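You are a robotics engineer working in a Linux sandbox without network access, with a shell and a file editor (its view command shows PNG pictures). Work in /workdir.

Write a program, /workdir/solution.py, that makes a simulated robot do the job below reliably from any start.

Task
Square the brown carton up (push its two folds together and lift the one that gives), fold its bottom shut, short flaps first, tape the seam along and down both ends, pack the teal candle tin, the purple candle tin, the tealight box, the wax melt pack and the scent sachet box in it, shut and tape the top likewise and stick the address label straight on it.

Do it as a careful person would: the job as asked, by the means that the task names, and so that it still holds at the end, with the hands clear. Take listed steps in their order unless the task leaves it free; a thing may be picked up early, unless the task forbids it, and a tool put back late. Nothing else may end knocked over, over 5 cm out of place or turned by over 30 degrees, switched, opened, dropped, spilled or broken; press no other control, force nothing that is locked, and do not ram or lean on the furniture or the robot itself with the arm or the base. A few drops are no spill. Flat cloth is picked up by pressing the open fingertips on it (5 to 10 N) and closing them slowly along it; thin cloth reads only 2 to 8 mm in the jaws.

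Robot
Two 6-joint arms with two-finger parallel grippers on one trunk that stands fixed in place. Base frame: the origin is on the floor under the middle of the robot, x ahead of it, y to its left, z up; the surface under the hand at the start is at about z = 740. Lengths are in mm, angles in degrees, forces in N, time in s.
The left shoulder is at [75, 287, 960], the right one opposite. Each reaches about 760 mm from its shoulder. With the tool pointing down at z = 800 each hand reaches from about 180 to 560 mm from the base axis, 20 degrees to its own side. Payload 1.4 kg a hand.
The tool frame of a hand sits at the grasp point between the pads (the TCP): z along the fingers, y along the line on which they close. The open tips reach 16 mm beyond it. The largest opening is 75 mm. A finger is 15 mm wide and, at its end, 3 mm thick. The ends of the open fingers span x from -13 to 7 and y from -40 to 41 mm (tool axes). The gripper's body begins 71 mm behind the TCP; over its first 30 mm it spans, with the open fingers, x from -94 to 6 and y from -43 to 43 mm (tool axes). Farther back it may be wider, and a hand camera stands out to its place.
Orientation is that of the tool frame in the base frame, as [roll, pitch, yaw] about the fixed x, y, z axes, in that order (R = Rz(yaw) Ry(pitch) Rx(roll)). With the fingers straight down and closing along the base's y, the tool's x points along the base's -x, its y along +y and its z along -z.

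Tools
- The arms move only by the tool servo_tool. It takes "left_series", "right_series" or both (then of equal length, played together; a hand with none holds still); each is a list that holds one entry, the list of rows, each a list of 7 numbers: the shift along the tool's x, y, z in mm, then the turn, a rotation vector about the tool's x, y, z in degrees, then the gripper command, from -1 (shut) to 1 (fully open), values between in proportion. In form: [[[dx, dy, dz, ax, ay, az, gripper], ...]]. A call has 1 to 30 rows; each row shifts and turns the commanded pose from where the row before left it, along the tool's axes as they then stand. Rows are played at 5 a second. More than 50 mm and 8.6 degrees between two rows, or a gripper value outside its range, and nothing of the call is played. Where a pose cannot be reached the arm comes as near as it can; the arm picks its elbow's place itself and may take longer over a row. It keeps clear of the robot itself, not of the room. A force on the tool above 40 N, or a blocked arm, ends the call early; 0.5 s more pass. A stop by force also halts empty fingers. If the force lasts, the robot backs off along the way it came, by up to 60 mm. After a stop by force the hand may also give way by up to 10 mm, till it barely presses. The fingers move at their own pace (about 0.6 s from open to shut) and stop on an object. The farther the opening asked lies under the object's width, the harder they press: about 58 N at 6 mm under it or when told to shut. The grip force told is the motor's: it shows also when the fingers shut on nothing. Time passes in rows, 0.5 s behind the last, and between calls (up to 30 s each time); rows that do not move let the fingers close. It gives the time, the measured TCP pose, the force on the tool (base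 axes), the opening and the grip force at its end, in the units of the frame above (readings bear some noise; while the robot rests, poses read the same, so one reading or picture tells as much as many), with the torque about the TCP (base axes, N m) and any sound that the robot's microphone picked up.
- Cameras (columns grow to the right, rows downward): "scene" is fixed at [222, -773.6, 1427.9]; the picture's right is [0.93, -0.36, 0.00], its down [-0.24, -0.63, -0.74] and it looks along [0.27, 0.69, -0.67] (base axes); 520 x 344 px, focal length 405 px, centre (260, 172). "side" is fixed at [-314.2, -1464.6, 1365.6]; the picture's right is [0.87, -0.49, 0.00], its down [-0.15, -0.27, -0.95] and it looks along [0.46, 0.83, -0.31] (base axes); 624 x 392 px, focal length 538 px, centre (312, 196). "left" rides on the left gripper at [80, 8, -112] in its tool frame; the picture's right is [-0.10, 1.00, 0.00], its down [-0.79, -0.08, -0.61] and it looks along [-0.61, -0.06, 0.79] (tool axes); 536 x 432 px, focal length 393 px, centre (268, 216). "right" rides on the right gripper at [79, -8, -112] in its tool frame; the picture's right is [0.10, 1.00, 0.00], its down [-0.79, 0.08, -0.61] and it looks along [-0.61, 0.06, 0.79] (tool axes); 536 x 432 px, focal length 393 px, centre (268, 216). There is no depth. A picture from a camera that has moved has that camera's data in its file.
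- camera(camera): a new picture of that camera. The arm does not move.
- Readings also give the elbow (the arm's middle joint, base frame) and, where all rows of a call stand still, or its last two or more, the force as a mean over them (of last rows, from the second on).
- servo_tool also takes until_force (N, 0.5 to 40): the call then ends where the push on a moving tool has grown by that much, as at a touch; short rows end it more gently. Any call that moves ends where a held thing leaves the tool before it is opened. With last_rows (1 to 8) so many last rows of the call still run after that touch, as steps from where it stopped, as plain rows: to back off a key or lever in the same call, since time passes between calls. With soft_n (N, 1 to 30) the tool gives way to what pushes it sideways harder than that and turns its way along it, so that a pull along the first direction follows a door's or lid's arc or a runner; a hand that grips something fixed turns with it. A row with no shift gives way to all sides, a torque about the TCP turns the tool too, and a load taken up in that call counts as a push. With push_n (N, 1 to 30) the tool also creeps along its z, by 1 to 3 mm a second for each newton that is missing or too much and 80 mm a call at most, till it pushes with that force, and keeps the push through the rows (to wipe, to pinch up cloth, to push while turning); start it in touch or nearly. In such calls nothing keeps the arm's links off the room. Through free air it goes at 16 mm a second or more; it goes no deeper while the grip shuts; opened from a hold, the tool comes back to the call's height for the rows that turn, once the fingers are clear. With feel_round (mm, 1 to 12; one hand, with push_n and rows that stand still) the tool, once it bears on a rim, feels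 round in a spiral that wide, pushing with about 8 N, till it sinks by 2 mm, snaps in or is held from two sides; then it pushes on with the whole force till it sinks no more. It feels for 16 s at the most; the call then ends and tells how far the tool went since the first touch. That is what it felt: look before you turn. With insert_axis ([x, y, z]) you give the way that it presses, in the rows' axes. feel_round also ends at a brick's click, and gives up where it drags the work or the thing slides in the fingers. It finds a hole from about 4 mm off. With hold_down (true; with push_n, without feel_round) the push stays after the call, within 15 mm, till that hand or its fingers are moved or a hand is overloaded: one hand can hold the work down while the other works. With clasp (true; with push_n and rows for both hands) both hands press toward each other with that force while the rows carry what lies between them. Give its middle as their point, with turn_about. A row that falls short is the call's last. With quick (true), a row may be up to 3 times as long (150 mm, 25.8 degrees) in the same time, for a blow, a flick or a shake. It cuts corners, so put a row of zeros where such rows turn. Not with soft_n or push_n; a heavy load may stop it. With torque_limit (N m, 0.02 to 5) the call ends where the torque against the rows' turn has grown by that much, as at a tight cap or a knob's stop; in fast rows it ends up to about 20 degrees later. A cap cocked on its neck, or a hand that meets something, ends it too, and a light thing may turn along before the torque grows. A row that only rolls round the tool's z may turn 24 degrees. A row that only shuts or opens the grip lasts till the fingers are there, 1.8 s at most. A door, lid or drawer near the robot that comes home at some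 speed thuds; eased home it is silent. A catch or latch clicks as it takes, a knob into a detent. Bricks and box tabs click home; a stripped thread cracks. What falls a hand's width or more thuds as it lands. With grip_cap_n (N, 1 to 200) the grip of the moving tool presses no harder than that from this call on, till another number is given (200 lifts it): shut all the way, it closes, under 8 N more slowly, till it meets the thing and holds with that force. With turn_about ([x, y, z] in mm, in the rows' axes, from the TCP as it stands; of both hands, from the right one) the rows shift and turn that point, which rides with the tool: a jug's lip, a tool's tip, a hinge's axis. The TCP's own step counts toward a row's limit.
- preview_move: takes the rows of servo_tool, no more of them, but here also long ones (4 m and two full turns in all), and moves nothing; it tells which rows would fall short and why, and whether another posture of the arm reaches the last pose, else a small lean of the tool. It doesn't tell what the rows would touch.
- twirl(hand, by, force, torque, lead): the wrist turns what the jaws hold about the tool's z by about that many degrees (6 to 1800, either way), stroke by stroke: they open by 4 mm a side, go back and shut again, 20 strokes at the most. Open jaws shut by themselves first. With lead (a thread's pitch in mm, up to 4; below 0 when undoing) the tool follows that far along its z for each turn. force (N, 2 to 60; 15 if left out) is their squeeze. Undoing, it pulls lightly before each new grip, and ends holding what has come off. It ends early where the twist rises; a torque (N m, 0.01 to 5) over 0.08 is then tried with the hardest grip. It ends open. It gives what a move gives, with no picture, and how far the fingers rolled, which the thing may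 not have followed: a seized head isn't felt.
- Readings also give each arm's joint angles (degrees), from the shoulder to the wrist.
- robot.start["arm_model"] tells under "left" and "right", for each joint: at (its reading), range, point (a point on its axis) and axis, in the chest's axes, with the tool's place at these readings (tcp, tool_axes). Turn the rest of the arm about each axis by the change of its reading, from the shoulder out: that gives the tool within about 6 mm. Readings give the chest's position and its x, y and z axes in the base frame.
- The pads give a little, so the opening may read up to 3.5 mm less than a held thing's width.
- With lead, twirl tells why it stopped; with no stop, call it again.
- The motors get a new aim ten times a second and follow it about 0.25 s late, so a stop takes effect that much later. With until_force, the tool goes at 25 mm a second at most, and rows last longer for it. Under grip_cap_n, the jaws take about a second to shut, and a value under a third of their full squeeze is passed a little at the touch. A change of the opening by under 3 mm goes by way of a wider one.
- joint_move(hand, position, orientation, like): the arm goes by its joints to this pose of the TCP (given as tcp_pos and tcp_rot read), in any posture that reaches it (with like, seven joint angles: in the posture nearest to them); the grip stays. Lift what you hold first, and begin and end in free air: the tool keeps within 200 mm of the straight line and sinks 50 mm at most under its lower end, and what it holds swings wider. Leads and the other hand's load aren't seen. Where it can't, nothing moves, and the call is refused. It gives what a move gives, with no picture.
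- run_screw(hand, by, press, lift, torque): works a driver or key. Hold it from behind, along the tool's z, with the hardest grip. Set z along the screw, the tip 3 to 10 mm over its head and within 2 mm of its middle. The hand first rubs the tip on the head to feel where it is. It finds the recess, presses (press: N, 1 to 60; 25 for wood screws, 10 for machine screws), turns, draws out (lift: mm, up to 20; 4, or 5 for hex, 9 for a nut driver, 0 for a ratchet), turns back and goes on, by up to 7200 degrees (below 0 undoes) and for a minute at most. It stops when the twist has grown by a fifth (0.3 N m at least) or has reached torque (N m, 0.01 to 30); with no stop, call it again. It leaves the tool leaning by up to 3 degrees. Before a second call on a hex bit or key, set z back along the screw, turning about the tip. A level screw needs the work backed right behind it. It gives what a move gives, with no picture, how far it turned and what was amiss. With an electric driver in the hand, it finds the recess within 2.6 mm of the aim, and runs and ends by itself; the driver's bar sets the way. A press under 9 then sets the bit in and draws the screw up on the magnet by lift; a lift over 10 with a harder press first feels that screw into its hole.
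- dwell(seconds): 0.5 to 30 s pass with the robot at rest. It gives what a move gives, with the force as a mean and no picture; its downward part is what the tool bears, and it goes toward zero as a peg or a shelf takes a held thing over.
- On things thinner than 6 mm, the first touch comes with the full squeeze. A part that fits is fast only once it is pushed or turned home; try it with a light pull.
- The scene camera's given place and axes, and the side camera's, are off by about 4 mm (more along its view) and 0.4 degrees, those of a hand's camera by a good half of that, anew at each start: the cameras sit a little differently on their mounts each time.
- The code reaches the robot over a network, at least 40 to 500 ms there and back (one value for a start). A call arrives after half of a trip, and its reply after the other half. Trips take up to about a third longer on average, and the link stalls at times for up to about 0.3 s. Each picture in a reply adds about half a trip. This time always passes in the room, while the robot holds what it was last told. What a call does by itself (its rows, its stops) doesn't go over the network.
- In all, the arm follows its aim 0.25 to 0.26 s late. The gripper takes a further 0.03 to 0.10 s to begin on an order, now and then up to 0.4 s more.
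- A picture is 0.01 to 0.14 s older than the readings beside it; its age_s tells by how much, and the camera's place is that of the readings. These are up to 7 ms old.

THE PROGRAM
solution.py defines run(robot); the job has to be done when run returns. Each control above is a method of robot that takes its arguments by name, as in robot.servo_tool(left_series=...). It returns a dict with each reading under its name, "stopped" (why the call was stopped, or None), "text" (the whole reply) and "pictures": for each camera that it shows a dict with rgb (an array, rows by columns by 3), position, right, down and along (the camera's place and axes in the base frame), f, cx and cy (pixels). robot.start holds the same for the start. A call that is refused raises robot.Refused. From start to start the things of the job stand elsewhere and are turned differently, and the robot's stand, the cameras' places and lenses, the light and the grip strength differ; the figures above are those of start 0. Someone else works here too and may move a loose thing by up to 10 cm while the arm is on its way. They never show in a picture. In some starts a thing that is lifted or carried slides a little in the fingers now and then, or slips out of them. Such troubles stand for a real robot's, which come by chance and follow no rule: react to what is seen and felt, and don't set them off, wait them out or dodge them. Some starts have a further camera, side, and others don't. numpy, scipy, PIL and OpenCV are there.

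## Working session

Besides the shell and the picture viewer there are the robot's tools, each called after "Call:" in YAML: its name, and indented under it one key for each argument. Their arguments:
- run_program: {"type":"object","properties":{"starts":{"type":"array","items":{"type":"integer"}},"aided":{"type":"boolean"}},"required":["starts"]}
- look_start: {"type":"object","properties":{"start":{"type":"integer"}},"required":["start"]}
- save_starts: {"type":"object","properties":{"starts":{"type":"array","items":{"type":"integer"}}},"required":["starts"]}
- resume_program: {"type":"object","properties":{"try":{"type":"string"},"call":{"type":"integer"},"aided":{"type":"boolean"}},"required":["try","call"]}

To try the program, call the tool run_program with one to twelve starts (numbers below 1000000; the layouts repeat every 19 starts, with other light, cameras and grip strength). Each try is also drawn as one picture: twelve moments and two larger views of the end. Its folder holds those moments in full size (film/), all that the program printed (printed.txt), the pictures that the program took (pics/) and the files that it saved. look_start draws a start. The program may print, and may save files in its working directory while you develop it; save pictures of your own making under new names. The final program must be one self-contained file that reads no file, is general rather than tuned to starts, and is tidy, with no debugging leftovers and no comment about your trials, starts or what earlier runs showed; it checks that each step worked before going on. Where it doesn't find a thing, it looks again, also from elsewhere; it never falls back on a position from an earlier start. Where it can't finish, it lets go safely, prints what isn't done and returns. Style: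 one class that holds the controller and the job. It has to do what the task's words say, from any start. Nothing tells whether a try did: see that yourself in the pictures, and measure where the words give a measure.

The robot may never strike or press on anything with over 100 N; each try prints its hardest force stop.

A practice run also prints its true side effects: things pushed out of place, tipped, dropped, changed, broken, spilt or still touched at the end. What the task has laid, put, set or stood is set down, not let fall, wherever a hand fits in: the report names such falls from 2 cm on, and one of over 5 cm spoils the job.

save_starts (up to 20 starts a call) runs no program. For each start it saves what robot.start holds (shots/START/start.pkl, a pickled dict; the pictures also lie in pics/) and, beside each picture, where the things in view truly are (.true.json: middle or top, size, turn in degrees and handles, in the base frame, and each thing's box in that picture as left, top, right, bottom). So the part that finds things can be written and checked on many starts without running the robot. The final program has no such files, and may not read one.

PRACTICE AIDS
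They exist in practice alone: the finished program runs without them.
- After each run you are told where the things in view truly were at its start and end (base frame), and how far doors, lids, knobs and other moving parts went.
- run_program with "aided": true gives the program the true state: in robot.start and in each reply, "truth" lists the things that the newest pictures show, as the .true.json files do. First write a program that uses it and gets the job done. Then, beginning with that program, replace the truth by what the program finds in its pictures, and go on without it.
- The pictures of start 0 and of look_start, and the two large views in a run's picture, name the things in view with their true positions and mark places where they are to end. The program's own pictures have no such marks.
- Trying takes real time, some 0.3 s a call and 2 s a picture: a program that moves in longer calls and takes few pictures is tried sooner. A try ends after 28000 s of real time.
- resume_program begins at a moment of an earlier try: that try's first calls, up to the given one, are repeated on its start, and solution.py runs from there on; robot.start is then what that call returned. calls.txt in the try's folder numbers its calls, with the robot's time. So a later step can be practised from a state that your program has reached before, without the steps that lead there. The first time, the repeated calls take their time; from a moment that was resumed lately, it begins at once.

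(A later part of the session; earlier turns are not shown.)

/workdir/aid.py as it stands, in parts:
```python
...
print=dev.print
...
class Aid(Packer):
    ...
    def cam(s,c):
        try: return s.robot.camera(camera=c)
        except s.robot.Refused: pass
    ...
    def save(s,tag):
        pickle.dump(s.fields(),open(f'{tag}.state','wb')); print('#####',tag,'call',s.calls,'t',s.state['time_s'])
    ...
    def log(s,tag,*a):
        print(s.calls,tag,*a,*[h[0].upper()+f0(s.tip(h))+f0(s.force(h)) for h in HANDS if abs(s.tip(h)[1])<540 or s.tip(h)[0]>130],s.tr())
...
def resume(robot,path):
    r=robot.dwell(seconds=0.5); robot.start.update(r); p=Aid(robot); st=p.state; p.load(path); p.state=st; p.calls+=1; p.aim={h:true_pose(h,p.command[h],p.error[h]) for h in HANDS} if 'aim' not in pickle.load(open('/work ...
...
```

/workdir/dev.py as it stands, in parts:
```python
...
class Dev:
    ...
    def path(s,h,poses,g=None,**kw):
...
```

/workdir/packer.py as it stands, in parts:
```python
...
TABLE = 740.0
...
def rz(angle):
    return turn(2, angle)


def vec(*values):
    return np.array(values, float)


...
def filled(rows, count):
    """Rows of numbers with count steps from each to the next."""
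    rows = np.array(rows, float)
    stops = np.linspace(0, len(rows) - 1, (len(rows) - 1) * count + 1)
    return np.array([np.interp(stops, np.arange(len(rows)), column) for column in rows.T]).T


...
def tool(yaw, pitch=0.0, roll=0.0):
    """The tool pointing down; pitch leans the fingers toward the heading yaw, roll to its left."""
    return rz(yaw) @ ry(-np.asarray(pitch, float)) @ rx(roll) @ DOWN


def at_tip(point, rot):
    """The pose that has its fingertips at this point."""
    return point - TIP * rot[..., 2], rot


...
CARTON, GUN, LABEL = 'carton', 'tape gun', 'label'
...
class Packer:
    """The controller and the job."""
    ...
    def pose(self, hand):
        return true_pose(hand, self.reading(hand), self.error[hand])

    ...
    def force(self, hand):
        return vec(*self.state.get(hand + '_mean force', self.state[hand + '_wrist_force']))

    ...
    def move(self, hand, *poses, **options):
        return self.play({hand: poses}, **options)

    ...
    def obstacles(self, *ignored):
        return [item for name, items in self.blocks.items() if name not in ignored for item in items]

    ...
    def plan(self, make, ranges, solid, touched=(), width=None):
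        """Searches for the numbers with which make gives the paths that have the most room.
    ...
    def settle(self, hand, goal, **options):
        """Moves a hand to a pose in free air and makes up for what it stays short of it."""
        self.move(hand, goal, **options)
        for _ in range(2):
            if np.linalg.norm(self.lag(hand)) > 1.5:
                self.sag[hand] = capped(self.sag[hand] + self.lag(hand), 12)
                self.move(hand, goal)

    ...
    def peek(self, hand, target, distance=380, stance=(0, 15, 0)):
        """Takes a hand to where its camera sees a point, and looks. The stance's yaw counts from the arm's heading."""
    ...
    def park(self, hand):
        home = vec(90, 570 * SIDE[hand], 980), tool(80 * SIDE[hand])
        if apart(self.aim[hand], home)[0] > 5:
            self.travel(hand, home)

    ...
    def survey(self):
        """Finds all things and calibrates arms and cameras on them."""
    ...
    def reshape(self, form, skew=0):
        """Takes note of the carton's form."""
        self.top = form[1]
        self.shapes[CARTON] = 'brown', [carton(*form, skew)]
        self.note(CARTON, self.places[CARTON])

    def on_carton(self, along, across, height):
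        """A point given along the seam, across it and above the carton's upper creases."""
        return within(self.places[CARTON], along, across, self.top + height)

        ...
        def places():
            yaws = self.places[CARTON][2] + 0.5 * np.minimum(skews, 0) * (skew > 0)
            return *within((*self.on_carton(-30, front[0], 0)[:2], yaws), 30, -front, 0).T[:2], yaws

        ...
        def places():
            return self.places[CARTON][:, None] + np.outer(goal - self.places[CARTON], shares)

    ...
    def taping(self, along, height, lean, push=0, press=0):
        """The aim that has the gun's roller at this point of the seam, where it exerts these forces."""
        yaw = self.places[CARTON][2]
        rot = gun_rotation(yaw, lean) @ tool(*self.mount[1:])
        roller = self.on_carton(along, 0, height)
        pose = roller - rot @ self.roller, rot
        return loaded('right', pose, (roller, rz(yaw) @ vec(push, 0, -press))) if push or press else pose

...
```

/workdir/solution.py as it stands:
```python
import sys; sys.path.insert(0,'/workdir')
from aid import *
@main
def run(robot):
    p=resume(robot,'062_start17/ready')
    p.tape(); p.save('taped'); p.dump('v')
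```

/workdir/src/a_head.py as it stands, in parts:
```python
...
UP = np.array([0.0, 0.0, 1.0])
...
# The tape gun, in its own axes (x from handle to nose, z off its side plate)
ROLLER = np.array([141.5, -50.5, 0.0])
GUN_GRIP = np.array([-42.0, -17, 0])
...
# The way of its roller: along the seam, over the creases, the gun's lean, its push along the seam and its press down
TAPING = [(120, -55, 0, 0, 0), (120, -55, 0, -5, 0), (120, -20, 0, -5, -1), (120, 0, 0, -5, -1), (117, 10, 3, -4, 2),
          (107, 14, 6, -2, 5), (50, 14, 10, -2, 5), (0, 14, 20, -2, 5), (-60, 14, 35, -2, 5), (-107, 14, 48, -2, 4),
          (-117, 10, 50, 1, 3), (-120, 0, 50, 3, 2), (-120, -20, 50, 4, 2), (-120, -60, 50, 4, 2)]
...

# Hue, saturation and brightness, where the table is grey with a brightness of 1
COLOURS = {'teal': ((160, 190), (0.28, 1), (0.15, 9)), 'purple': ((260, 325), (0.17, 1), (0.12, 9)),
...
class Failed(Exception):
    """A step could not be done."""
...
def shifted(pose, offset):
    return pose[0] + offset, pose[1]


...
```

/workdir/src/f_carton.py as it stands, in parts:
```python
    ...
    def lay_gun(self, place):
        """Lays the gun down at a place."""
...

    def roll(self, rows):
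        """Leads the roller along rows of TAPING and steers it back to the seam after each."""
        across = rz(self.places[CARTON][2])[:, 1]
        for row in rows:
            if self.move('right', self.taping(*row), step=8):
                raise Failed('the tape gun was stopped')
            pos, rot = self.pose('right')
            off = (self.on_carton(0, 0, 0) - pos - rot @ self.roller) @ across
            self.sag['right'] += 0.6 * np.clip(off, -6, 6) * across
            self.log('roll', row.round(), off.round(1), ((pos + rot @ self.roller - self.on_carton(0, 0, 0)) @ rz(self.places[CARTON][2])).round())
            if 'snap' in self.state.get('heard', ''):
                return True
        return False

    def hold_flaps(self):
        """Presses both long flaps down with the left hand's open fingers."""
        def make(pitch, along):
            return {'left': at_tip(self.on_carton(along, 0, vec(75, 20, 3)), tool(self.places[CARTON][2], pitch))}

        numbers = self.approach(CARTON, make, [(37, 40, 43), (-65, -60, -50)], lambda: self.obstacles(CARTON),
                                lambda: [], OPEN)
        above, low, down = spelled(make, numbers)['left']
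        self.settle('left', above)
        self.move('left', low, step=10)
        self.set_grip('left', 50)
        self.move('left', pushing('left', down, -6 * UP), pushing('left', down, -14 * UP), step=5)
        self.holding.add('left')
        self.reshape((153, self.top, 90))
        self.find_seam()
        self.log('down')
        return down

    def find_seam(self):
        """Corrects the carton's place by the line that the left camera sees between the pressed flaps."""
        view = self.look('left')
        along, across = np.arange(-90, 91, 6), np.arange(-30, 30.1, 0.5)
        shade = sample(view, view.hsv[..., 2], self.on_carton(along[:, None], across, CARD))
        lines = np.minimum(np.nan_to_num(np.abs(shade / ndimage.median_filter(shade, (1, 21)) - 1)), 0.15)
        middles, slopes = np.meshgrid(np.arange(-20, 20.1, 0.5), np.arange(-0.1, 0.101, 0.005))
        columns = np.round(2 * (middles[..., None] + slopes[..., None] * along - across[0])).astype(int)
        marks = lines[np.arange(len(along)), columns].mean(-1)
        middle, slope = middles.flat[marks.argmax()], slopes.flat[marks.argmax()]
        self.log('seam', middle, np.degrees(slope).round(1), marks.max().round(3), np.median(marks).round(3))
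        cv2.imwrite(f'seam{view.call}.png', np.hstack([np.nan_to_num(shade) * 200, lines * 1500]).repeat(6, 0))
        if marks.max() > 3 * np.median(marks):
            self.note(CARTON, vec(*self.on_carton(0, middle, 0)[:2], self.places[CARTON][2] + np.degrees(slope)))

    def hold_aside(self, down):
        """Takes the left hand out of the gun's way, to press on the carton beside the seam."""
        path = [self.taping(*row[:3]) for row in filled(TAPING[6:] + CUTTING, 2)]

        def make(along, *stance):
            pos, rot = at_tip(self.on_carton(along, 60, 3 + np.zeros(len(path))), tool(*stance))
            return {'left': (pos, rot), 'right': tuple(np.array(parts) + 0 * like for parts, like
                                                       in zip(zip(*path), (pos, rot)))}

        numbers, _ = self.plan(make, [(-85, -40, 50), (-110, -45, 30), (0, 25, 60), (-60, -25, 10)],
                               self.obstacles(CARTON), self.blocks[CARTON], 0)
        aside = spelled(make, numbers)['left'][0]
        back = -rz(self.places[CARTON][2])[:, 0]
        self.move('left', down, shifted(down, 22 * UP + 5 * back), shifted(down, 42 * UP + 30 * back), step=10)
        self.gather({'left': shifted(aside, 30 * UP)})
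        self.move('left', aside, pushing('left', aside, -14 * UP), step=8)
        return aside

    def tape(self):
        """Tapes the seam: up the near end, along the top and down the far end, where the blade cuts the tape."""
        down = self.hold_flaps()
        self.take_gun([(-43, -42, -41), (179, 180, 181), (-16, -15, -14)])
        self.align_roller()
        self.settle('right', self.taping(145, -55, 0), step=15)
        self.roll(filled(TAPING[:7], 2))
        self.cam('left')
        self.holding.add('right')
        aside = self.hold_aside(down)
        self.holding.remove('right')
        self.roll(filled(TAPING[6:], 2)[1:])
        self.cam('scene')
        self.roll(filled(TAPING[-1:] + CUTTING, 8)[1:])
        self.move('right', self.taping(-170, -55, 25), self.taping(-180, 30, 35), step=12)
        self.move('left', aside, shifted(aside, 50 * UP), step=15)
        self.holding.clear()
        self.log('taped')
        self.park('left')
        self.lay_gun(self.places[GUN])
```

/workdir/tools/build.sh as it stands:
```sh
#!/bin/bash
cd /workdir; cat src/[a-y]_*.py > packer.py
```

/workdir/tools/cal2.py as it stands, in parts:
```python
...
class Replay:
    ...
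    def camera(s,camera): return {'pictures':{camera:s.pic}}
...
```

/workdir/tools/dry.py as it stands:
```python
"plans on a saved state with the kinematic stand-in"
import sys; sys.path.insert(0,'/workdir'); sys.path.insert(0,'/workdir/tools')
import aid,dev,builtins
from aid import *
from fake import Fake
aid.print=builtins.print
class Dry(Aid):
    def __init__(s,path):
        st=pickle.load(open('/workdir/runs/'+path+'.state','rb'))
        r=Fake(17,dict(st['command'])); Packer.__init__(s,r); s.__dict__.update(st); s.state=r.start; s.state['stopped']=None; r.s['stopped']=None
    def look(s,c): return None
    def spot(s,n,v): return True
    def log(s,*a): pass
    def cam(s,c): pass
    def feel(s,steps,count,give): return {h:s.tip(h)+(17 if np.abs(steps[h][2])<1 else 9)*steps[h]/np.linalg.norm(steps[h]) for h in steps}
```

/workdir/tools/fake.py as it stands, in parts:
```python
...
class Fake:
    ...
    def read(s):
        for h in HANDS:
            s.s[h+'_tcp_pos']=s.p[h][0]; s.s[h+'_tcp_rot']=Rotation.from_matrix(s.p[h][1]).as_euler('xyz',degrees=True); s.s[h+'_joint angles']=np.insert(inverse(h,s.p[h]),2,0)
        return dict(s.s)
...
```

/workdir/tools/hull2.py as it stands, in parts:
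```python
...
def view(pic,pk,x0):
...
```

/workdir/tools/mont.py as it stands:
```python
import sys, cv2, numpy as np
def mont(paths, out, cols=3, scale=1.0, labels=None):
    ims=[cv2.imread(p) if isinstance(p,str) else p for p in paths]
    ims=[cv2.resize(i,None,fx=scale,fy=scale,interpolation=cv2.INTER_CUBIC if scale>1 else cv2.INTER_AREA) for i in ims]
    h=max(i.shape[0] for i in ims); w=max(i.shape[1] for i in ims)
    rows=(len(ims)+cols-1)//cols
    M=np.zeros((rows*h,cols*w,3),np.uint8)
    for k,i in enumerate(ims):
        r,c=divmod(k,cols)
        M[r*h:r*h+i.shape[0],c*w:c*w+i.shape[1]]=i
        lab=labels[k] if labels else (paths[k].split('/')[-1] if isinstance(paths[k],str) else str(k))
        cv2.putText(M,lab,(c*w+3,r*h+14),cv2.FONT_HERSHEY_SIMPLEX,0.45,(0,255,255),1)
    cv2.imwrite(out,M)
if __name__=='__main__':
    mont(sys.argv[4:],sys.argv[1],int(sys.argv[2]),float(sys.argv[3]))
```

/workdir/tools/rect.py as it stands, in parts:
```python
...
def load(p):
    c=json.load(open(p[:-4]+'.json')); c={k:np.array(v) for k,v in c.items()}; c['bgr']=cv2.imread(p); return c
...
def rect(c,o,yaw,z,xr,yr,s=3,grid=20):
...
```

View /workdir/view/a.png

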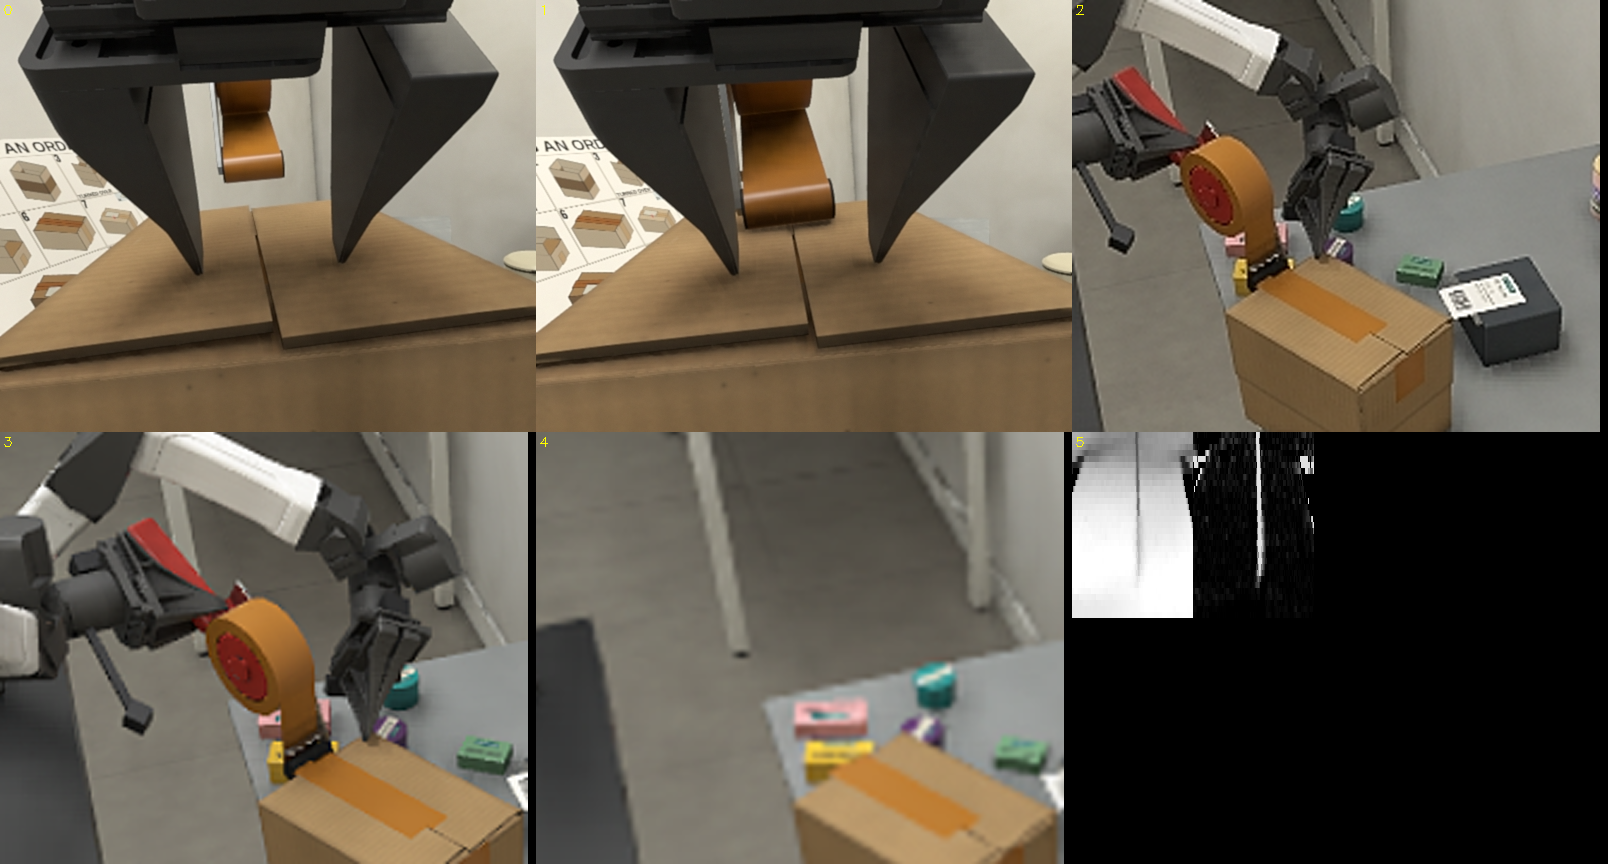

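```bash
cd /workdir && grep -l "snap" runs/*/log.txt; grep -E "roll \[" runs/064_start17/log.txt | sed -E 's/ C\(.*//' | cut -c1-150 | sed -n '5,9p;17,30p'; for r in $(grep -l snap runs/0[3-5]*/log.txt | tail -2); do echo == $r; cat $(dirname $r)/solution.py | cut -c1-220; done
```

```text
runs/031_start9/log.txt
runs/032_start9/log.txt
runs/050_start17/log.txt
runs/064_start17/log.txt
270 roll [120. -20.   0.  -5.  -1.] -2.1 [114.   2. -21.] L(411 -77 921)(-2 1 15) R(538 -245 1074)(3 -3 -6)
271 roll [120. -10.   0.  -5.  -1.] -2.1 [113.   2.  -9.] L(411 -77 921)(0 0 15) R(536 -245 1086)(3 -2 -5)
272 roll [120.   0.   0.  -5.  -1.] 5.6 [75. -6.  5.] L(411 -78 921)(0 -0 13) R(524 -230 1094)(-2 0 -6)
273 roll [118.   5.   2.  -4.   0.] 5.4 [71. -5.  5.] L(411 -78 921)(-1 0 16) R(522 -223 1095)(-0 -1 -5)
274 roll [117.  10.   3.  -4.   2.] 5.7 [74. -6.  6.] L(411 -78 921)(-0 -1 14) R(522 -219 1097)(-2 -0 -6)
286 roll [-60.  14.  35.  -2.   5.] -7.5 [-78.   7.   6.] L(447 -20 920)(-2 1 16) R(392 13 1094)(0 0 -0)
287 roll [-84.  14.  42.  -2.   4.] -7.0 [-100.    7.    7.] L(447 -20 920)(-2 1 15) R(369 48 1086)(-1 -2 -2)
288 roll [-107.   14.   48.   -2.    4.] -0.0 [-122.    0.   -0.] L(448 -20 920)(-2 -1 14) R(350 71 1074)(-0 -8 -4)
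289 roll [-112.   12.   49.   -0.    4.] 5.1 [-113.   -5.    2.] L(448 -20 920)(-2 -0 13) R(350 68 1072)(2 -9 -6)
290 roll [-117.   10.   50.    1.    3.] 8.2 [-108.   -8.    4.] L(449 -20 920)(-1 -1 13) R(349 72 1067)(1 -9 -6)
291 roll [-118.    5.   50.    2.    2.] 4.8 [-107.   -5.    2.] L(449 -20 920)(-2 1 14) R(350 75 1064)(0 -4 -3)
292 roll [-120.    0.   50.    3.    2.] 1.1 [-106.   -1.    1.] L(449 -20 920)(-2 1 14) R(352 78 1061)(-1 -6 -4)
293 roll [-120.  -10.   50.    4.    2.] -2.7 [-105.    3.    1.] L(449 -20 920)(-1 0 13) R(354 79 1060)(-1 -0 2)
294 roll [-120.  -20.   50.    4.    2.] -4.1 [-107.    4.  -10.] L(449 -20 920)(-1 1 15) R(350 84 1045)(-4 0 0)
295 roll [-120.  -40.   50.    4.    2.] -9.8 [-107.   10.  -13.] L(449 -20 920)(0 1 14) R(348 88 1040)(-5 6 9)
296 roll [-120.  -60.   50.    4.    2.] -17.3 [-107.   17.  -16.] L(449 -20 920)(-1 1 14) R(346 93 1031)(-5 9 15)
298 roll [-120.  -60.   46.    4.    2.] -18.9 [-107.   19.  -16.] L(449 -20 920)(-1 1 15) R(349 84 1041)(-5 10 15)
299 roll [-120.  -60.   41.    4.    2.] -18.2 [-107.   18.  -15.] L(449 -20 920)(-1 2 15) R(353 72 1051)(-3 7 13)
300 roll [-120.  -60.   37.    4.    2.] -18.3 [-107.   18.  -14.] L(449 -20 920)(-0 -0 15) R(358 59 1061)(-4 8 14)
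== runs/032_start9/log.txt
import sys; sys.path.insert(0,'/workdir')
from aid import *
@main
def run(robot):
    r=robot.dwell(seconds=0.5); robot.start.update(r)
    p=Aid(robot); p.top=917; p.flaps=(90,52); p.note_carton(vec(315,-94,740),-48)
    p.blocks['poster']=[block((680,-350,900),np.eye(3),(60,200,160))]
    p.blocks['goods']=[block((482,55,759),np.eye(3),(27,27,19)),block((619,-39,759),np.eye(3),(27,27,19)),block((384,167,759),np.eye(3),(27,45,19))]
    p.slide(vec(400,-140,740),-62); p.cam('scene'); p.log('slid'); p.note_carton(*p.true_standing()); print(p.centre,p.yaw)
    g=dict(centre=(484,-563,769),yaw=27)
    G=rz(g['yaw']); P=lambda *v:vec(*g['centre'])+G@vec(*v); R=G@tool(180,-15)
    p.grip['right']=52; p.travel('right',(P(-42,-17,80),R)); p.move('right',(P(-42,-17,0),R),step=20); p.set_grip('right',0); p.move('right',(P(-42,-17,100),R),step=15); p.log('gun',p.width('right'))
    T=tool(180,-15); p.held['right']=np.c_[(GUN_BALLS[:,:3]-(-42,-17,0))@T,GUN_BALLS[:,3]]
    R=tool(p.yaw,30); p.grip['left']=75
    H=lambda z,F=0:pushing('left',at_tip(p.on_carton(-55,0,z),R),-UP*F)
    p.travel('left',H(70)); p.cam('left'); p.move('left',H(20),step=10); p.set_grip('left',50); p.move('left',H(3,6),H(3,16),step=5); p.log('down')
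    p.flaps=(90,90); p.note_carton(p.centre,p.yaw)
    def gun(u,z,lean,F=(0,0,0),v=0):
        G=gun_rotation(p.yaw,lean); c=p.on_carton(u,v,z)
        return loaded('right',(c+G@(vec(-42,-17,0)-ROLLER),G@T),(c+G@(vec(15,-5,0)-ROLLER),UP*GUN_WEIGHT),(c,rz(p.yaw)@vec(*F)))
    p.travel('right',gun(150,-50,0)); p.cam('left'); p.log('before')
    p.move('right',gun(120,-55,0),gun(120,-55,0,(-5,0,0)),step=8); p.log('wall')
    p.move('right',gun(120,-20,0,(-5,0,1)),gun(120,0,0,(-5,0,1)),step=8); p.log('up')
    p.move('right',gun(117,10,3,(-4,0,-2)),gun(107,14,6,(-2,0,-5)),gun(50,14,10,(-2,0,-5)),step=8); p.log('top'); p.cam('left')
    U=vec(50,0,-60,-107,-119,-119,-119,-119); Z=vec(14,14,14,14,0,-30,-58,-58); L=vec(10,20,45,65,70,70,70,25)
    def make(u,*st):
        G=gun_rotation(p.yaw,L); c=p.on_carton(U,0,Z)
        pos,rot=at_tip(p.on_carton(u+0*U,58,3),tool(*st))
        return {'left':(pos,rot),'right':((c+G@(vec(-42,-17,0)-ROLLER))[None]+0*pos,(G@T)[None]+0*rot)}
    paths,mark,x=p.plan(make,[(-70,0,70)]+STANCES[:3],p.obstacles('carton'),p.blocks['carton'],0)
    p.move('left',H(3),at_tip(p.on_carton(-60,0,25),R),at_tip(p.on_carton(-85,0,45),R),step=10)
    h=paths['left'][0]; p.grip['left']=0; p.travel('left',(h[0]+UP*30,h[1])); p.move('left',h,pushing('left',h,-UP*14),step=8)
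    p.move('right',gun(0,14,20,(-2,0,-5)),gun(-60,14,45,(-2,0,-5)),gun(-107,14,65,(-2,0,-4)),step=8); p.log('top'); p.cam('side')
    p.move('right',gun(-117,10,70,(1,0,-3)),gun(-120,0,70,(3,0,-2)),gun(-120,-20,70,(4,0,-2)),step=8); p.log('corner')
    for z in (-40,-60): p.move('right',gun(-120,z,70,(4,0,-2)),step=8); p.log('down',z,p.effort('right').round())
    p.cam('side')
    for l in range(65,20,-5):
        p.move('right',gun(-120,-60,l,(4,0,-2)),step=8); p.log('lean',l)
        if 'snap' in p.state.get('heard',''): break
    p.cam('side')
    p.move('right',gun(-150,-60,l),step=8); p.log('away')
    p.move('right',gun(-150,30,30),step=8); p.log('away'); p.cam('side'); p.cam('scene')
== runs/050_start17/log.txt
import sys; sys.path.insert(0,'/workdir')
from aid import *
@main
def run(robot):
    p=resume(robot,'047_start17/shut')
    p.ready_gun(); p.cam('scene'); p.log('ready',p.places[GUN],p.err(GUN)); p.save('ready')
    p.tape(); p.cam('scene'); p.cam('side'); p.save('taped')
```

```bash
cd /workdir && cat tools/rect.py | head -30; ls runs/062_start17/*.jpg | grep right
```

```text
import json,cv2,numpy as np
def load(p):
    c=json.load(open(p[:-4]+'.json')); c={k:np.array(v) for k,v in c.items()}; c['bgr']=cv2.imread(p); return c
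def proj(c,P):
    d=np.asarray(P,float)-c['position']; z=d@c['along']
    return np.stack([c['cx']+c['f']*(d@c['right'])/z,c['cy']+c['f']*(d@c['down'])/z],-1)
def back(c,u,v,z):
    d=c['along']+c['right']*(u-c['cx'])/c['f']+c['down']*(v-c['cy'])/c['f']
    return c['position']+d*(z-c['position'][2])/d[2]
def rect(c,o,yaw,z,xr,yr,s=3,grid=20):
    ex=np.array([np.cos(np.radians(yaw)),np.sin(np.radians(yaw)),0]); ey=np.array([-ex[1],ex[0],0])
    X,Y=np.meshgrid(np.arange(xr[0],xr[1],1/s),np.arange(yr[1],yr[0],-1/s))
    P=np.array([o[0],o[1],z])+X[...,None]*ex+Y[...,None]*ey
    uv=(proj(c,P)-0.5).astype(np.float32)
    im=cv2.remap(c['bgr'],uv[...,0],uv[...,1],cv2.INTER_CUBIC)
    if grid:
        for x in range(int(np.ceil(xr[0]/grid))*grid,xr[1],grid):
            for y in range(int(np.ceil(yr[0]/grid))*grid,yr[1],grid):
                cv2.circle(im,(int((x-xr[0])*s),int((yr[1]-y)*s)),1 if x and y else 2,(255,255,0),-1)
            if x%(2*grid)==0: cv2.putText(im,str(x),(int((x-xr[0])*s)-10,im.shape[0]-5),0,0.4,(255,255,0),1)
        for y in range(int(np.ceil(yr[0]/grid))*grid,yr[1],grid): cv2.putText(im,str(y),(2,int((yr[1]-y)*s)+4),0,0.4,(255,255,0),1)
    return im
runs/062_start17/v229_right.jpg
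runs/062_start17/v254_right.jpg
```

```bash
cd /workdir && cut -c1-200 runs/032_start9/log.txt | tail -32; ls runs/032_start9/pics/*.png; ls view | head -50
```

```text
0 plan slide 0.97 [ 33.   5. -31.  17.  16.  40.] 0.2s
4 slid L (335 -13 910) (0 -1 -1) R (465 -265 910) (-1 1 -0) C(328 -171 866)y-61t90 G(484 -563 769)t0 fbf=52 ftf=1 kbf=53 kw=93 lbf=97 rbf=92 rtf=-0 rw=87
[ 395.1 -133.8  740. ] -61.0
8 gun 21.7 L (336 -13 911) (0 0 -1) R (450 -597 845) (0 -0 -6) C(328 -171 866)y-61t90 G(478 -565 856)t3 fbf=52 ftf=1 kbf=53 kw=93 lbf=97 rbf=92 rtf=-0 rw=87
13 down L (371 -84 921) (-2 2 21) R (450 -598 845) (1 -2 -4) C(327 -173 866)y-61t90 G(478 -565 857)t3 fbf=90 ftf=1 kbf=90 kw=93 lbf=97 rbf=92 rtf=-0 rw=87
16 before L (370 -84 921) (-2 3 22) R (495 -288 1040) (2 -1 -3) C(327 -173 866)y-61t90 G(482 -310 1000)t87 fbf=90 ftf=1 kbf=90 kw=93 lbf=97 lw=87 rbf=92 rtf=-0 rw=87
17 wall L (370 -84 921) (-1 2 22) R (484 -264 1039) (2 -6 -2) C(327 -173 866)y-61t90 G(473 -292 1001)t88 fbf=90 ftf=1 kbf=90 kw=93 lbf=97 lw=87 rbf=92 rtf=-0 rw=87
  sound 18 rip
18 up L (370 -84 921) (-2 2 21) R (485 -263 1095) (2 -6 -6) C(327 -173 866)y-61t90 G(475 -291 1055)t89 fbf=90 ftf=1 kbf=90 kw=93 lbf=97 lw=87 rbf=92 rtf=-0 rw=87
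  sound 19 rip, rip, rip
19 top L (371 -84 921) (-1 2 22) R (431 -166 1113) (2 0 2) C(327 -173 866)y-61t90 G(423 -195 1077)t89 fbf=90 ftf=1 kbf=90 kw=93 lbf=97 lw=87 rbf=92 rtf=-0 rw=87
20 plan run 0.91 [-47. -32.  37. -60.] 0.4s
  sound 24 rip, rip, rip, rip, rip
  sound 25 rip
25 top L (424 -63 922) (1 -1 16) R (283 103 1035) (0 -4 -6) C(327 -173 866)y-61t90 G(286 56 1025)t91 fbf=90 ftf=1 kbf=90 kw=93 lbf=97 lw=87 rbf=91 rtf=-0 rw=87
27 corner L (424 -63 922) (-2 0 15) R (276 110 992) (-1 0 -2) C(327 -173 866)y-61t90 G(275 63 991)t91 fbf=90 ftf=1 kbf=90 kw=93 lbf=97 lw=87 rbf=91 rtf=-0 rw=87
28 down -40 [ 1. -2. -1.] L (424 -63 922) (-2 1 16) R (275 110 973) (-1 -0 -5) C(327 -173 866)y-61t90 G(275 63 972)t90 fbf=90 ftf=1 kbf=90 kw=93 lbf=97 lw=87 rbf=91 rtf=-0 rw=87
29 down -60 [ 2. -2. -0.] L (424 -63 922) (-1 3 16) R (275 110 952) (-0 2 -3) C(327 -173 866)y-61t90 G(274 63 951)t90 fbf=90 ftf=1 kbf=90 kw=93 lbf=97 lw=87 rbf=91 rtf=-0 rw=87
31 lean 65 L (424 -63 922) (-2 1 16) R (279 103 964) (-1 5 -6) C(327 -173 866)y-61t90 G(278 56 959)t90 fbf=90 ftf=1 kbf=90 kw=93 lbf=97 lw=87 rbf=91 rtf=-0 rw=87
32 lean 60 L (424 -63 922) (-1 1 15) R (283 95 977) (-1 5 -5) C(327 -173 866)y-61t90 G(282 49 969)t90 fbf=90 ftf=1 kbf=90 kw=93 lbf=97 lw=87 rbf=91 rtf=-0 rw=87
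33 lean 55 L (424 -63 922) (-1 1 16) R (289 85 988) (-1 3 -6) C(327 -173 866)y-61t90 G(288 40 977)t90 fbf=90 ftf=1 kbf=90 kw=93 lbf=97 lw=87 rbf=91 rtf=-0 rw=87
34 lean 50 L (424 -63 922) (-1 0 15) R (295 75 999) (-1 6 -5) C(327 -173 866)y-61t90 G(293 31 985)t90 fbf=90 ftf=1 kbf=90 kw=93 lbf=97 lw=87 rbf=91 rtf=-0 rw=87
35 lean 45 L (424 -63 922) (-1 0 15) R (301 64 1009) (-1 6 -4) C(327 -173 866)y-61t90 G(299 22 991)t90 fbf=90 ftf=1 kbf=90 kw=93 lbf=97 lw=87 rbf=91 rtf=-0 rw=87
  sound 36 snap
36 lean 40 L (424 -63 922) (-1 0 15) R (308 53 1017) (-2 3 -4) C(327 -173 866)y-61t90 G(305 12 995)t90 fbf=90 ftf=1 kbf=90 kw=93 lbf=97 lw=87 rbf=91 rtf=-0 rw=87
38 away L (424 -63 922) (-2 1 15) R (292 83 1018) (-1 -3 -5) C(327 -173 866)y-61t90 G(292 40 996)t90 fbf=90 ftf=1 kbf=90 kw=93 lbf=97 lw=87 rbf=91 rtf=-0 rw=87
39 away L (426 -62 922) (-2 -0 12) R (294 43 1073) (-4 -6 -23) C(333 -175 867)y-59t90 G(289 1 1052)t77 fbf=90 ftf=1 kbf=90 kw=93 lbf=97 lw=87 rbf=91 rtf=-0 rw=87
runs/032_start9/pics/162_right.png
runs/032_start9/pics/168_scene.png
runs/032_start9/pics/175_left.png
runs/032_start9/pics/182_left.png
runs/032_start9/pics/186_left.png
runs/032_start9/pics/194_side.png
runs/032_start9/pics/198_side.png
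runs/032_start9/pics/205_side.png
runs/032_start9/pics/209_side.png
runs/032_start9/pics/210_scene.png
034_start14.png
034_start3.png
034_start7.png
034_start8.png
a.png
b.png
c.png
guns.pkl
meets.txt
```

```bash
cd /workdir && grep -E "roll|snap|STOP|!!" runs/050_start17/log.txt | sed -E 's/ C\(.*//; s/ L\([^)]*\)\([^)]*\)//' | cut -c1-130 | tail -22; python3 - <<'E'
import cv2,sys,glob,pickle
sys.path.insert(0,'tools'); sys.path.insert(0,'.')
from mont import mont
from rect import *
d='runs/032_start9/pics/'
a=[]
for n in('198_side.png','205_side.png'):
    s=cv2.imread(d+n); a.append(cv2.resize(s[130:270,140:330],None,fx=3.5,fy=3.5,interpolation=cv2.INTER_CUBIC))
c=load('runs/064_start17/pics/299_right.png')
import json
a.append(c['bgr'])
mont(a,'view/a.png',3)
E
ls shots/*/pics/* 2>/dev/null | head -3; ls runs/0{59,60,61}*/pics | head -40
```

```text
  !! 282 right row 10 (row 10: the arm would meet the other arm; short by 8.0 mm and 2.0 degrees)
  STOP 283 stopped in row 9 (right hand): the force on the tool passed its limit at 41 N (the readings are from after the stop); t
  !! 293 right row 11 (row 11: the arm would meet the other arm; short by 10.0 mm and 3.0 degrees)
  sound 294 snap
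shots/0/pics/000_left.json
shots/0/pics/000_left.png
shots/0/pics/000_left.true.json
runs/059_start9/pics:
000_left.json
000_left.png
000_right.json
000_right.png
000_scene.json
000_scene.png
000_side.json
000_side.png

runs/060_start17/pics:
184_scene.json
184_scene.png
187_scene.json
187_scene.png
206_scene.json
206_scene.png
208_left.json
208_left.png
211_right.json
211_right.png
215_left.json
215_left.png

runs/061_start17/pics:
184_scene.json
184_scene.png
186_scene.json
186_scene.png
198_scene.json
198_scene.png
200_left.json
200_left.png
203_right.json
203_right.png
207_left.json
207_left.png
```

View /workdir/view/a.png

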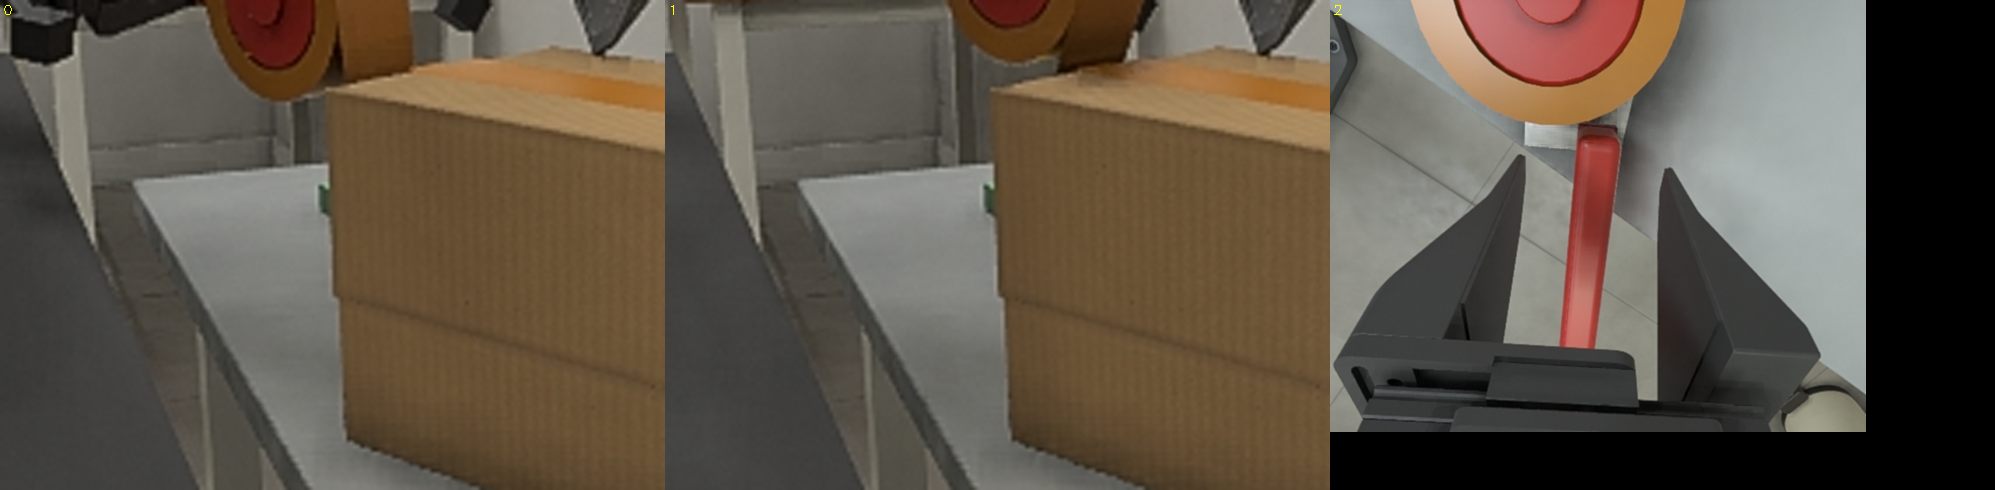

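```bash
cd /workdir && cat tools/guns.py | head -20; ls runs/056*/pics runs/057*/pics runs/058*/pics 2>/dev/null | grep -E "right.png|:" | head -40; ls runs/0*/*.views | tail
```

```text
import sys; sys.path.insert(0,'/workdir/tools')
from fake import *
G={}
for i in range(19):
    f=Fake(i); f.camera=lambda camera:{'pictures':f.start['pictures']}
    p=Packer(f); p.error['side']=np.zeros(6); views=[p.look(c) for c in ('scene','side')]
    r=consensus(views,*SHAPES[GUN],900)
    if r: G[i]=r[0][1]; g=within(G[i],-42,-17,0); d=g[:2]-(60,-300); print(i,G[i].round(),len(r),'dist %.0f az %.0f'%(np.linalg.norm(d),heading(d)))
    else: print(i,None)
pickle.dump(G,open('/workdir/view/guns.pkl','wb'))
runs/056_start17/pics:
runs/057_start17/pics:
runs/058_start17/pics:
runs/034_start14/survey.views
runs/034_start3/survey.views
runs/034_start7/survey.views
runs/034_start8/survey.views
runs/035_start14/survey.views
runs/035_start8/survey.views
runs/036_start17/survey.views
runs/036_start3/survey.views
runs/064_start17/v.views
```

```bash
cd /workdir && cat > tools/t.py <<'E'
import sys; sys.path.insert(0,'/workdir'); sys.path.insert(0,'/workdir/tools')
from aid import *
from rect import rect
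from mont import mont
a=[]
for run in('036_start17','036_start3','035_start14','035_start8'):
    views,F=pickle.load(open(f'runs/{run}/survey.views','rb'))
    g=F['places'][GUN]
    v=[v for v in views if v.name=='right'][0]
    c=dict(position=v.camera[0],right=v.camera[1][:,0],down=v.camera[1][:,1],along=v.camera[1][:,2],f=v.focus,cx=v.centre[0]+.5,cy=v.centre[1]+.5,bgr=v.rgb[:,:,::-1].copy())
    a.append(rect(c,g,g[2],TABLE+53,(60,190),(-90,50),s=4,grid=10)); builtins.print(run,g,(v.camera[0]-vec(*g[:2],TABLE))@rz(g[2]))
mont(a,'view/a.png',4)
E
python3 tools/t.py
```

```text
036_start17 [ 564.3 -661.2   12.2] [-176.5  171.5  275.3]
036_start3 [ 381.7 -589.6   15.3] [-147.2  210.9  273.8]
035_start14 [ 486.6 -622.6   12.1] [-174.   204.1  276.5]
035_start8 [ 473.6 -511.    23.4] [-160.6  179.8  279.3]
```

View /workdir/view/a.png

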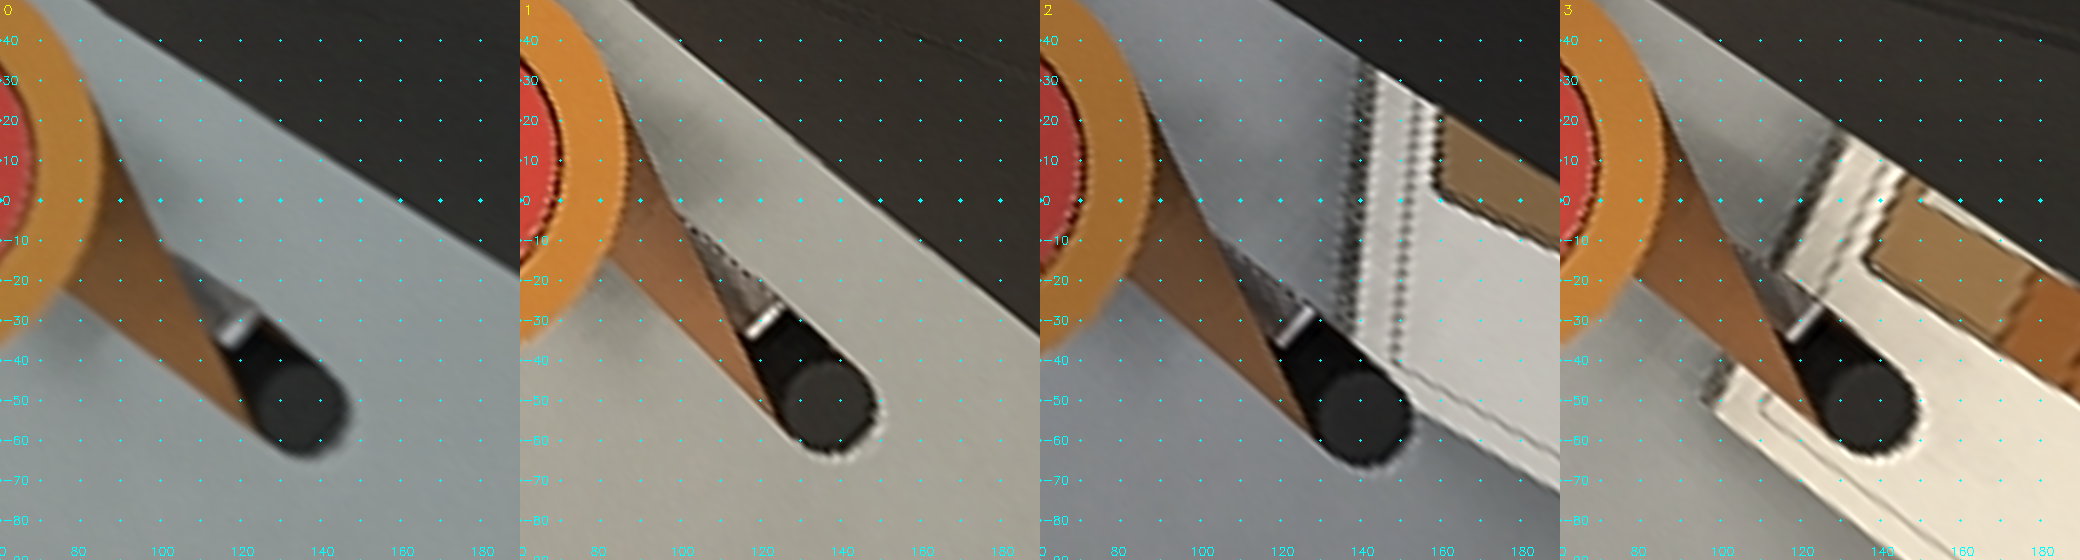

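```bash
cd /workdir && cat > tools/t.py <<'E'
import sys; sys.path.insert(0,'/workdir/tools')
from dry import *
p=Dry('064_start17/taped')
p.mount=vec(-42,180,-15)
grip, rot = vec(p.mount[0], *GUN_GRIP[1:]), tool(*p.mount[1:])
p.held['right'] = np.column_stack([(GUN_BALLS[:, :3] - grip) @ rot, GUN_BALLS[:, 3]])
p.roller=(ROLLER - GUN_GRIP) @ tool(*p.mount[1:])
for top in (177,104):
  for place in ((440,-122,-61),(445,-125,-57),(410,-125,-57),(445,-125,-50),(445,-180,-63),(445,-180,-55)):
    p.places[CARTON]=vec(*place); p.reshape((153,top,90))
    o=[]
    for leans in ((10,20,35,48,50,50,50,15),(10,20,45,65,68,68,68,30),(10,15,20,35,50,65,68,30),(10,35,60,68,68,68,68,30)):
        rows=[(a,h,l) for (a,h),l in zip(((50,14),(0,14),(-60,14),(-107,14),(-122,0),(-120,-20),(-120,-60),(-120,-60)),leans)]
        path=[p.taping(*row) for row in filled(rows,2)]
        def make(along,*stance):
            pos, rot = at_tip(p.on_carton(along, 60, 3 + np.zeros(len(path))), tool(*stance))
            return {'left': (pos, rot), 'right': tuple(np.array(parts) + 0 * like for parts, like in zip(zip(*path), (pos, rot)))}
        x,m=Packer.plan(p,make,[(-85,-20,60),(-130,-45,50),(0,25,70),(-80,-25,30)],p.obstacles(CARTON),p.blocks[CARTON],0)
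        o.append(f'{m:5.2f}{f0(x):22}')
    print(top,place,*o)
E
python3 tools/t.py
```

```text
(no output)
```

```bash
cd /workdir && cat log.txt 2>/dev/null | tail -12; rm -f log.txt; sed -i 's/^aid.print=builtins.print/aid.print=print=builtins.print/' tools/dry.py
```

```text
177 (440, -122, -61)  0.15(-85 -7 9 -80)         -0.05(-85 -16 24 -63)       -0.36(-85 -13 23 -70)        0.10(-85 -29 31 -42)      
177 (445, -125, -57)  1.00(-83 -8 21 -80)         0.81(-85 -19 29 -60)        0.64(-85 -12 21 -69)        0.94(-82 -23 33 -62)      
177 (410, -125, -57)  1.00(-78 -14 22 -73)        1.00(-85 -35 32 -49)        1.00(-75 -19 13 -71)        1.00(-61 -24 31 -47)      
177 (445, -125, -50)  1.00(-52 -26 37 -52)        1.00(-40 -16 27 -52)        1.00(-37 -24 29 -56)        1.00(-34 -19 27 -44)      
177 (445, -180, -63)  0.94(-85 -18 19 -78)       -0.39(-85 -14 32 -53)       -0.09(-85 -15 32 -80)        0.00(-85 -18 31 -55)      
177 (445, -180, -55)  1.00(-41 -20 31 -57)        1.00(-59 -30 43 -45)        1.00(-63 -21 30 -58)        1.00(-55 -21 26 -56)      
104 (440, -122, -61)  0.29(-85 -17 28 -70)        0.90(-85 -23 33 -70)        0.25(-85 -24 30 -60)        0.98(-66 -27 26 -46)      
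104 (445, -125, -57)  0.97(-82 -15 13 -60)        1.00(-80 -23 19 -46)        0.97(-83 -32 43 -56)        1.00(-55 -33 25 -40)      
104 (410, -125, -57)  1.00(-61 -35 33 -47)       -0.53(-35 -35 30 -43)       -0.53(-52 -27 28 -52)       -0.53(-28 -38 30 -35)      
104 (445, -125, -50)  1.00(-41 -36 35 -37)        0.51(-20 -37 32 -34)        0.51(-43 -33 29 -38)        0.51(-22 -37 28 -30)      
104 (445, -180, -63)  0.91(-85 -9 12 -80)         0.91(-85 -15 14 -66)        0.68(-85 -16 21 -73)        1.00(-81 -28 28 -50)      
104 (445, -180, -55)  0.81(-41 -23 30 -50)        0.92(-35 -32 34 -48)        0.92(-43 -26 32 -50)        0.92(-32 -40 38 -38)      
```

```bash
cd /workdir && python3 - <<'E'
s=open('src/a_head.py').read()
a=s.index('TAPING = ['); b=s.index('# Hue, saturation')
s=s[:a]+"""TOUCHING = np.array([(135, -58, 0, 0, 0), (120, -58, 0, -1, 0), (120, -58, 0, -3, 0)])
RISING = np.array([(120, -58, 0, -3, 0), (120, -32, 0, -3, 0), (120, -16, 0, -1.5, 0), (120, 2, 0, -1.2, 0),
                   (116, 10, 2, -1, 1), (107, 14, 5, 0, 4), (50, 14, 12, 0, 5)])
CROSSING = np.array([(50, 14, 12, 0, 5), (0, 14, 35, 0, 5), (-45, 14, 58, 0, 5), (-85, 14, 68, 0, 4)])
SINKING = np.array([(0, 14, 68, 0, 4), (-6, -2, 68, 0, 0), (-6, -12, 68, 1.5, 0), (-6, -30, 68, 3, 0),
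                    (-6, -60, 68, 3, 0)])
CUTTING = np.array([(-6, -60, 68, 3, 0), (-6, -60, 20, 3, 0)])

"""+s[b:]
s=s.replace("ROLLER = np.array([141.5, -50.5, 0.0])","ROLLER = np.array([138, -52, 0.0])")
open('src/a_head.py','w').write(s)
s=open('src/f_carton.py').read()
a=s.index('    def roll(self'); b=s.index('    def hold_flaps')
s=s[:a]+'''    def rolled(self):
        """Where the roller has got to: along the seam, across it and over the creases."""
        pos, rot = self.pose('right')
        return (pos + rot @ self.roller - self.on_carton(0, 0, 0)) @ rz(self.places[CARTON][2])

    def roll(self, rows, start=0):
        """Leads the roller along rows, counted from a point of the seam, and steers it back to the seam after each.

        Returns whether the tape was cut.
        """
        across = rz(self.places[CARTON][2])[:, 1]
        for along, *rest in rows:
            if self.move('right', self.taping(start + along, *rest), step=8):
                raise Failed('the tape gun was stopped')
            self.sag['right'] -= 0.5 * np.clip(self.rolled()[1], -5, 5) * across
            self.log('roll', vec(start + along, *rest).round(1), self.rolled().round(), self.force('right') @ rz(self.places[CARTON][2]), self.state.get('heard', '')[:8])
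            if 'snap' in self.state.get('heard', ''):
                return True
        return False

'''+s[b:]
s=s.replace("""        path = [self.taping(*row[:3]) for row in filled(TAPING[6:] + CUTTING, 2)]
""","""        rows = np.vstack([CROSSING, np.vstack([SINKING, CUTTING[1:]]) - (114, 0, 0, 0, 0)])
        path = [self.taping(*row[:3]) for row in filled(rows, 2)]
""").replace("[(-85, -40, 50), (-110, -45, 30), (0, 25, 60), (-60, -25, 10)]","[(-85, -20, 50), (-110, -35, 30), (0, 25, 60), (-75, -30, 10)]")
a=s.index("        self.settle('right', self.taping(145, -55")
s=s[:a]+'''        self.settle('right', self.taping(145, -58, 0), step=15)
        self.roll(filled(TOUCHING, 2))
        self.roll(filled(RISING, 2)[1:], np.clip(self.rolled()[0] - 120, -15, 15))
        self.holding.add('right')
        aside = self.hold_aside(down)
        self.holding.remove('right')
        self.roll(filled(CROSSING, 2)[1:])
        level = self.rolled()[2]
        for edge in range(-90, -140, -4):
            self.roll(SINKING[:1], edge)
            if self.rolled()[2] < level - 4:
                break
        self.roll(filled(SINKING, 2)[1:], edge)
        self.cam('scene')
        self.roll(filled(CUTTING, 10)[1:], edge)
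        self.move('right', self.taping(-170, -55, 40), self.taping(-180, 30, 55), step=12)
        self.move('left', aside, shifted(aside, 50 * UP), step=15)
        self.holding.clear()
        self.log('taped')
        self.park('left')
        self.lay_gun(self.places[GUN])
'''
s=s.replace("        cv2.imwrite(f'seam{view.call}.png', np.hstack([np.nan_to_num(shade) * 200, lines * 1500]).repeat(6, 0))\n","")
open('src/f_carton.py','w').write(s)
E
tools/build.sh
cat > solution.py <<'E'
import sys; sys.path.insert(0,'/workdir')
from aid import *
@main
def run(robot):
    p=resume(robot,'062_start17/ready')
    p.tape(); p.park('right'); p.save('taped'); p.cam('scene')
    p.peek('left',p.on_carton(-107,0,-20),300,(0,45,0)); p.park('left'); p.peek('right',p.on_carton(107,0,-20),300,(50,40,0))
E
```

```text
(no output)
```

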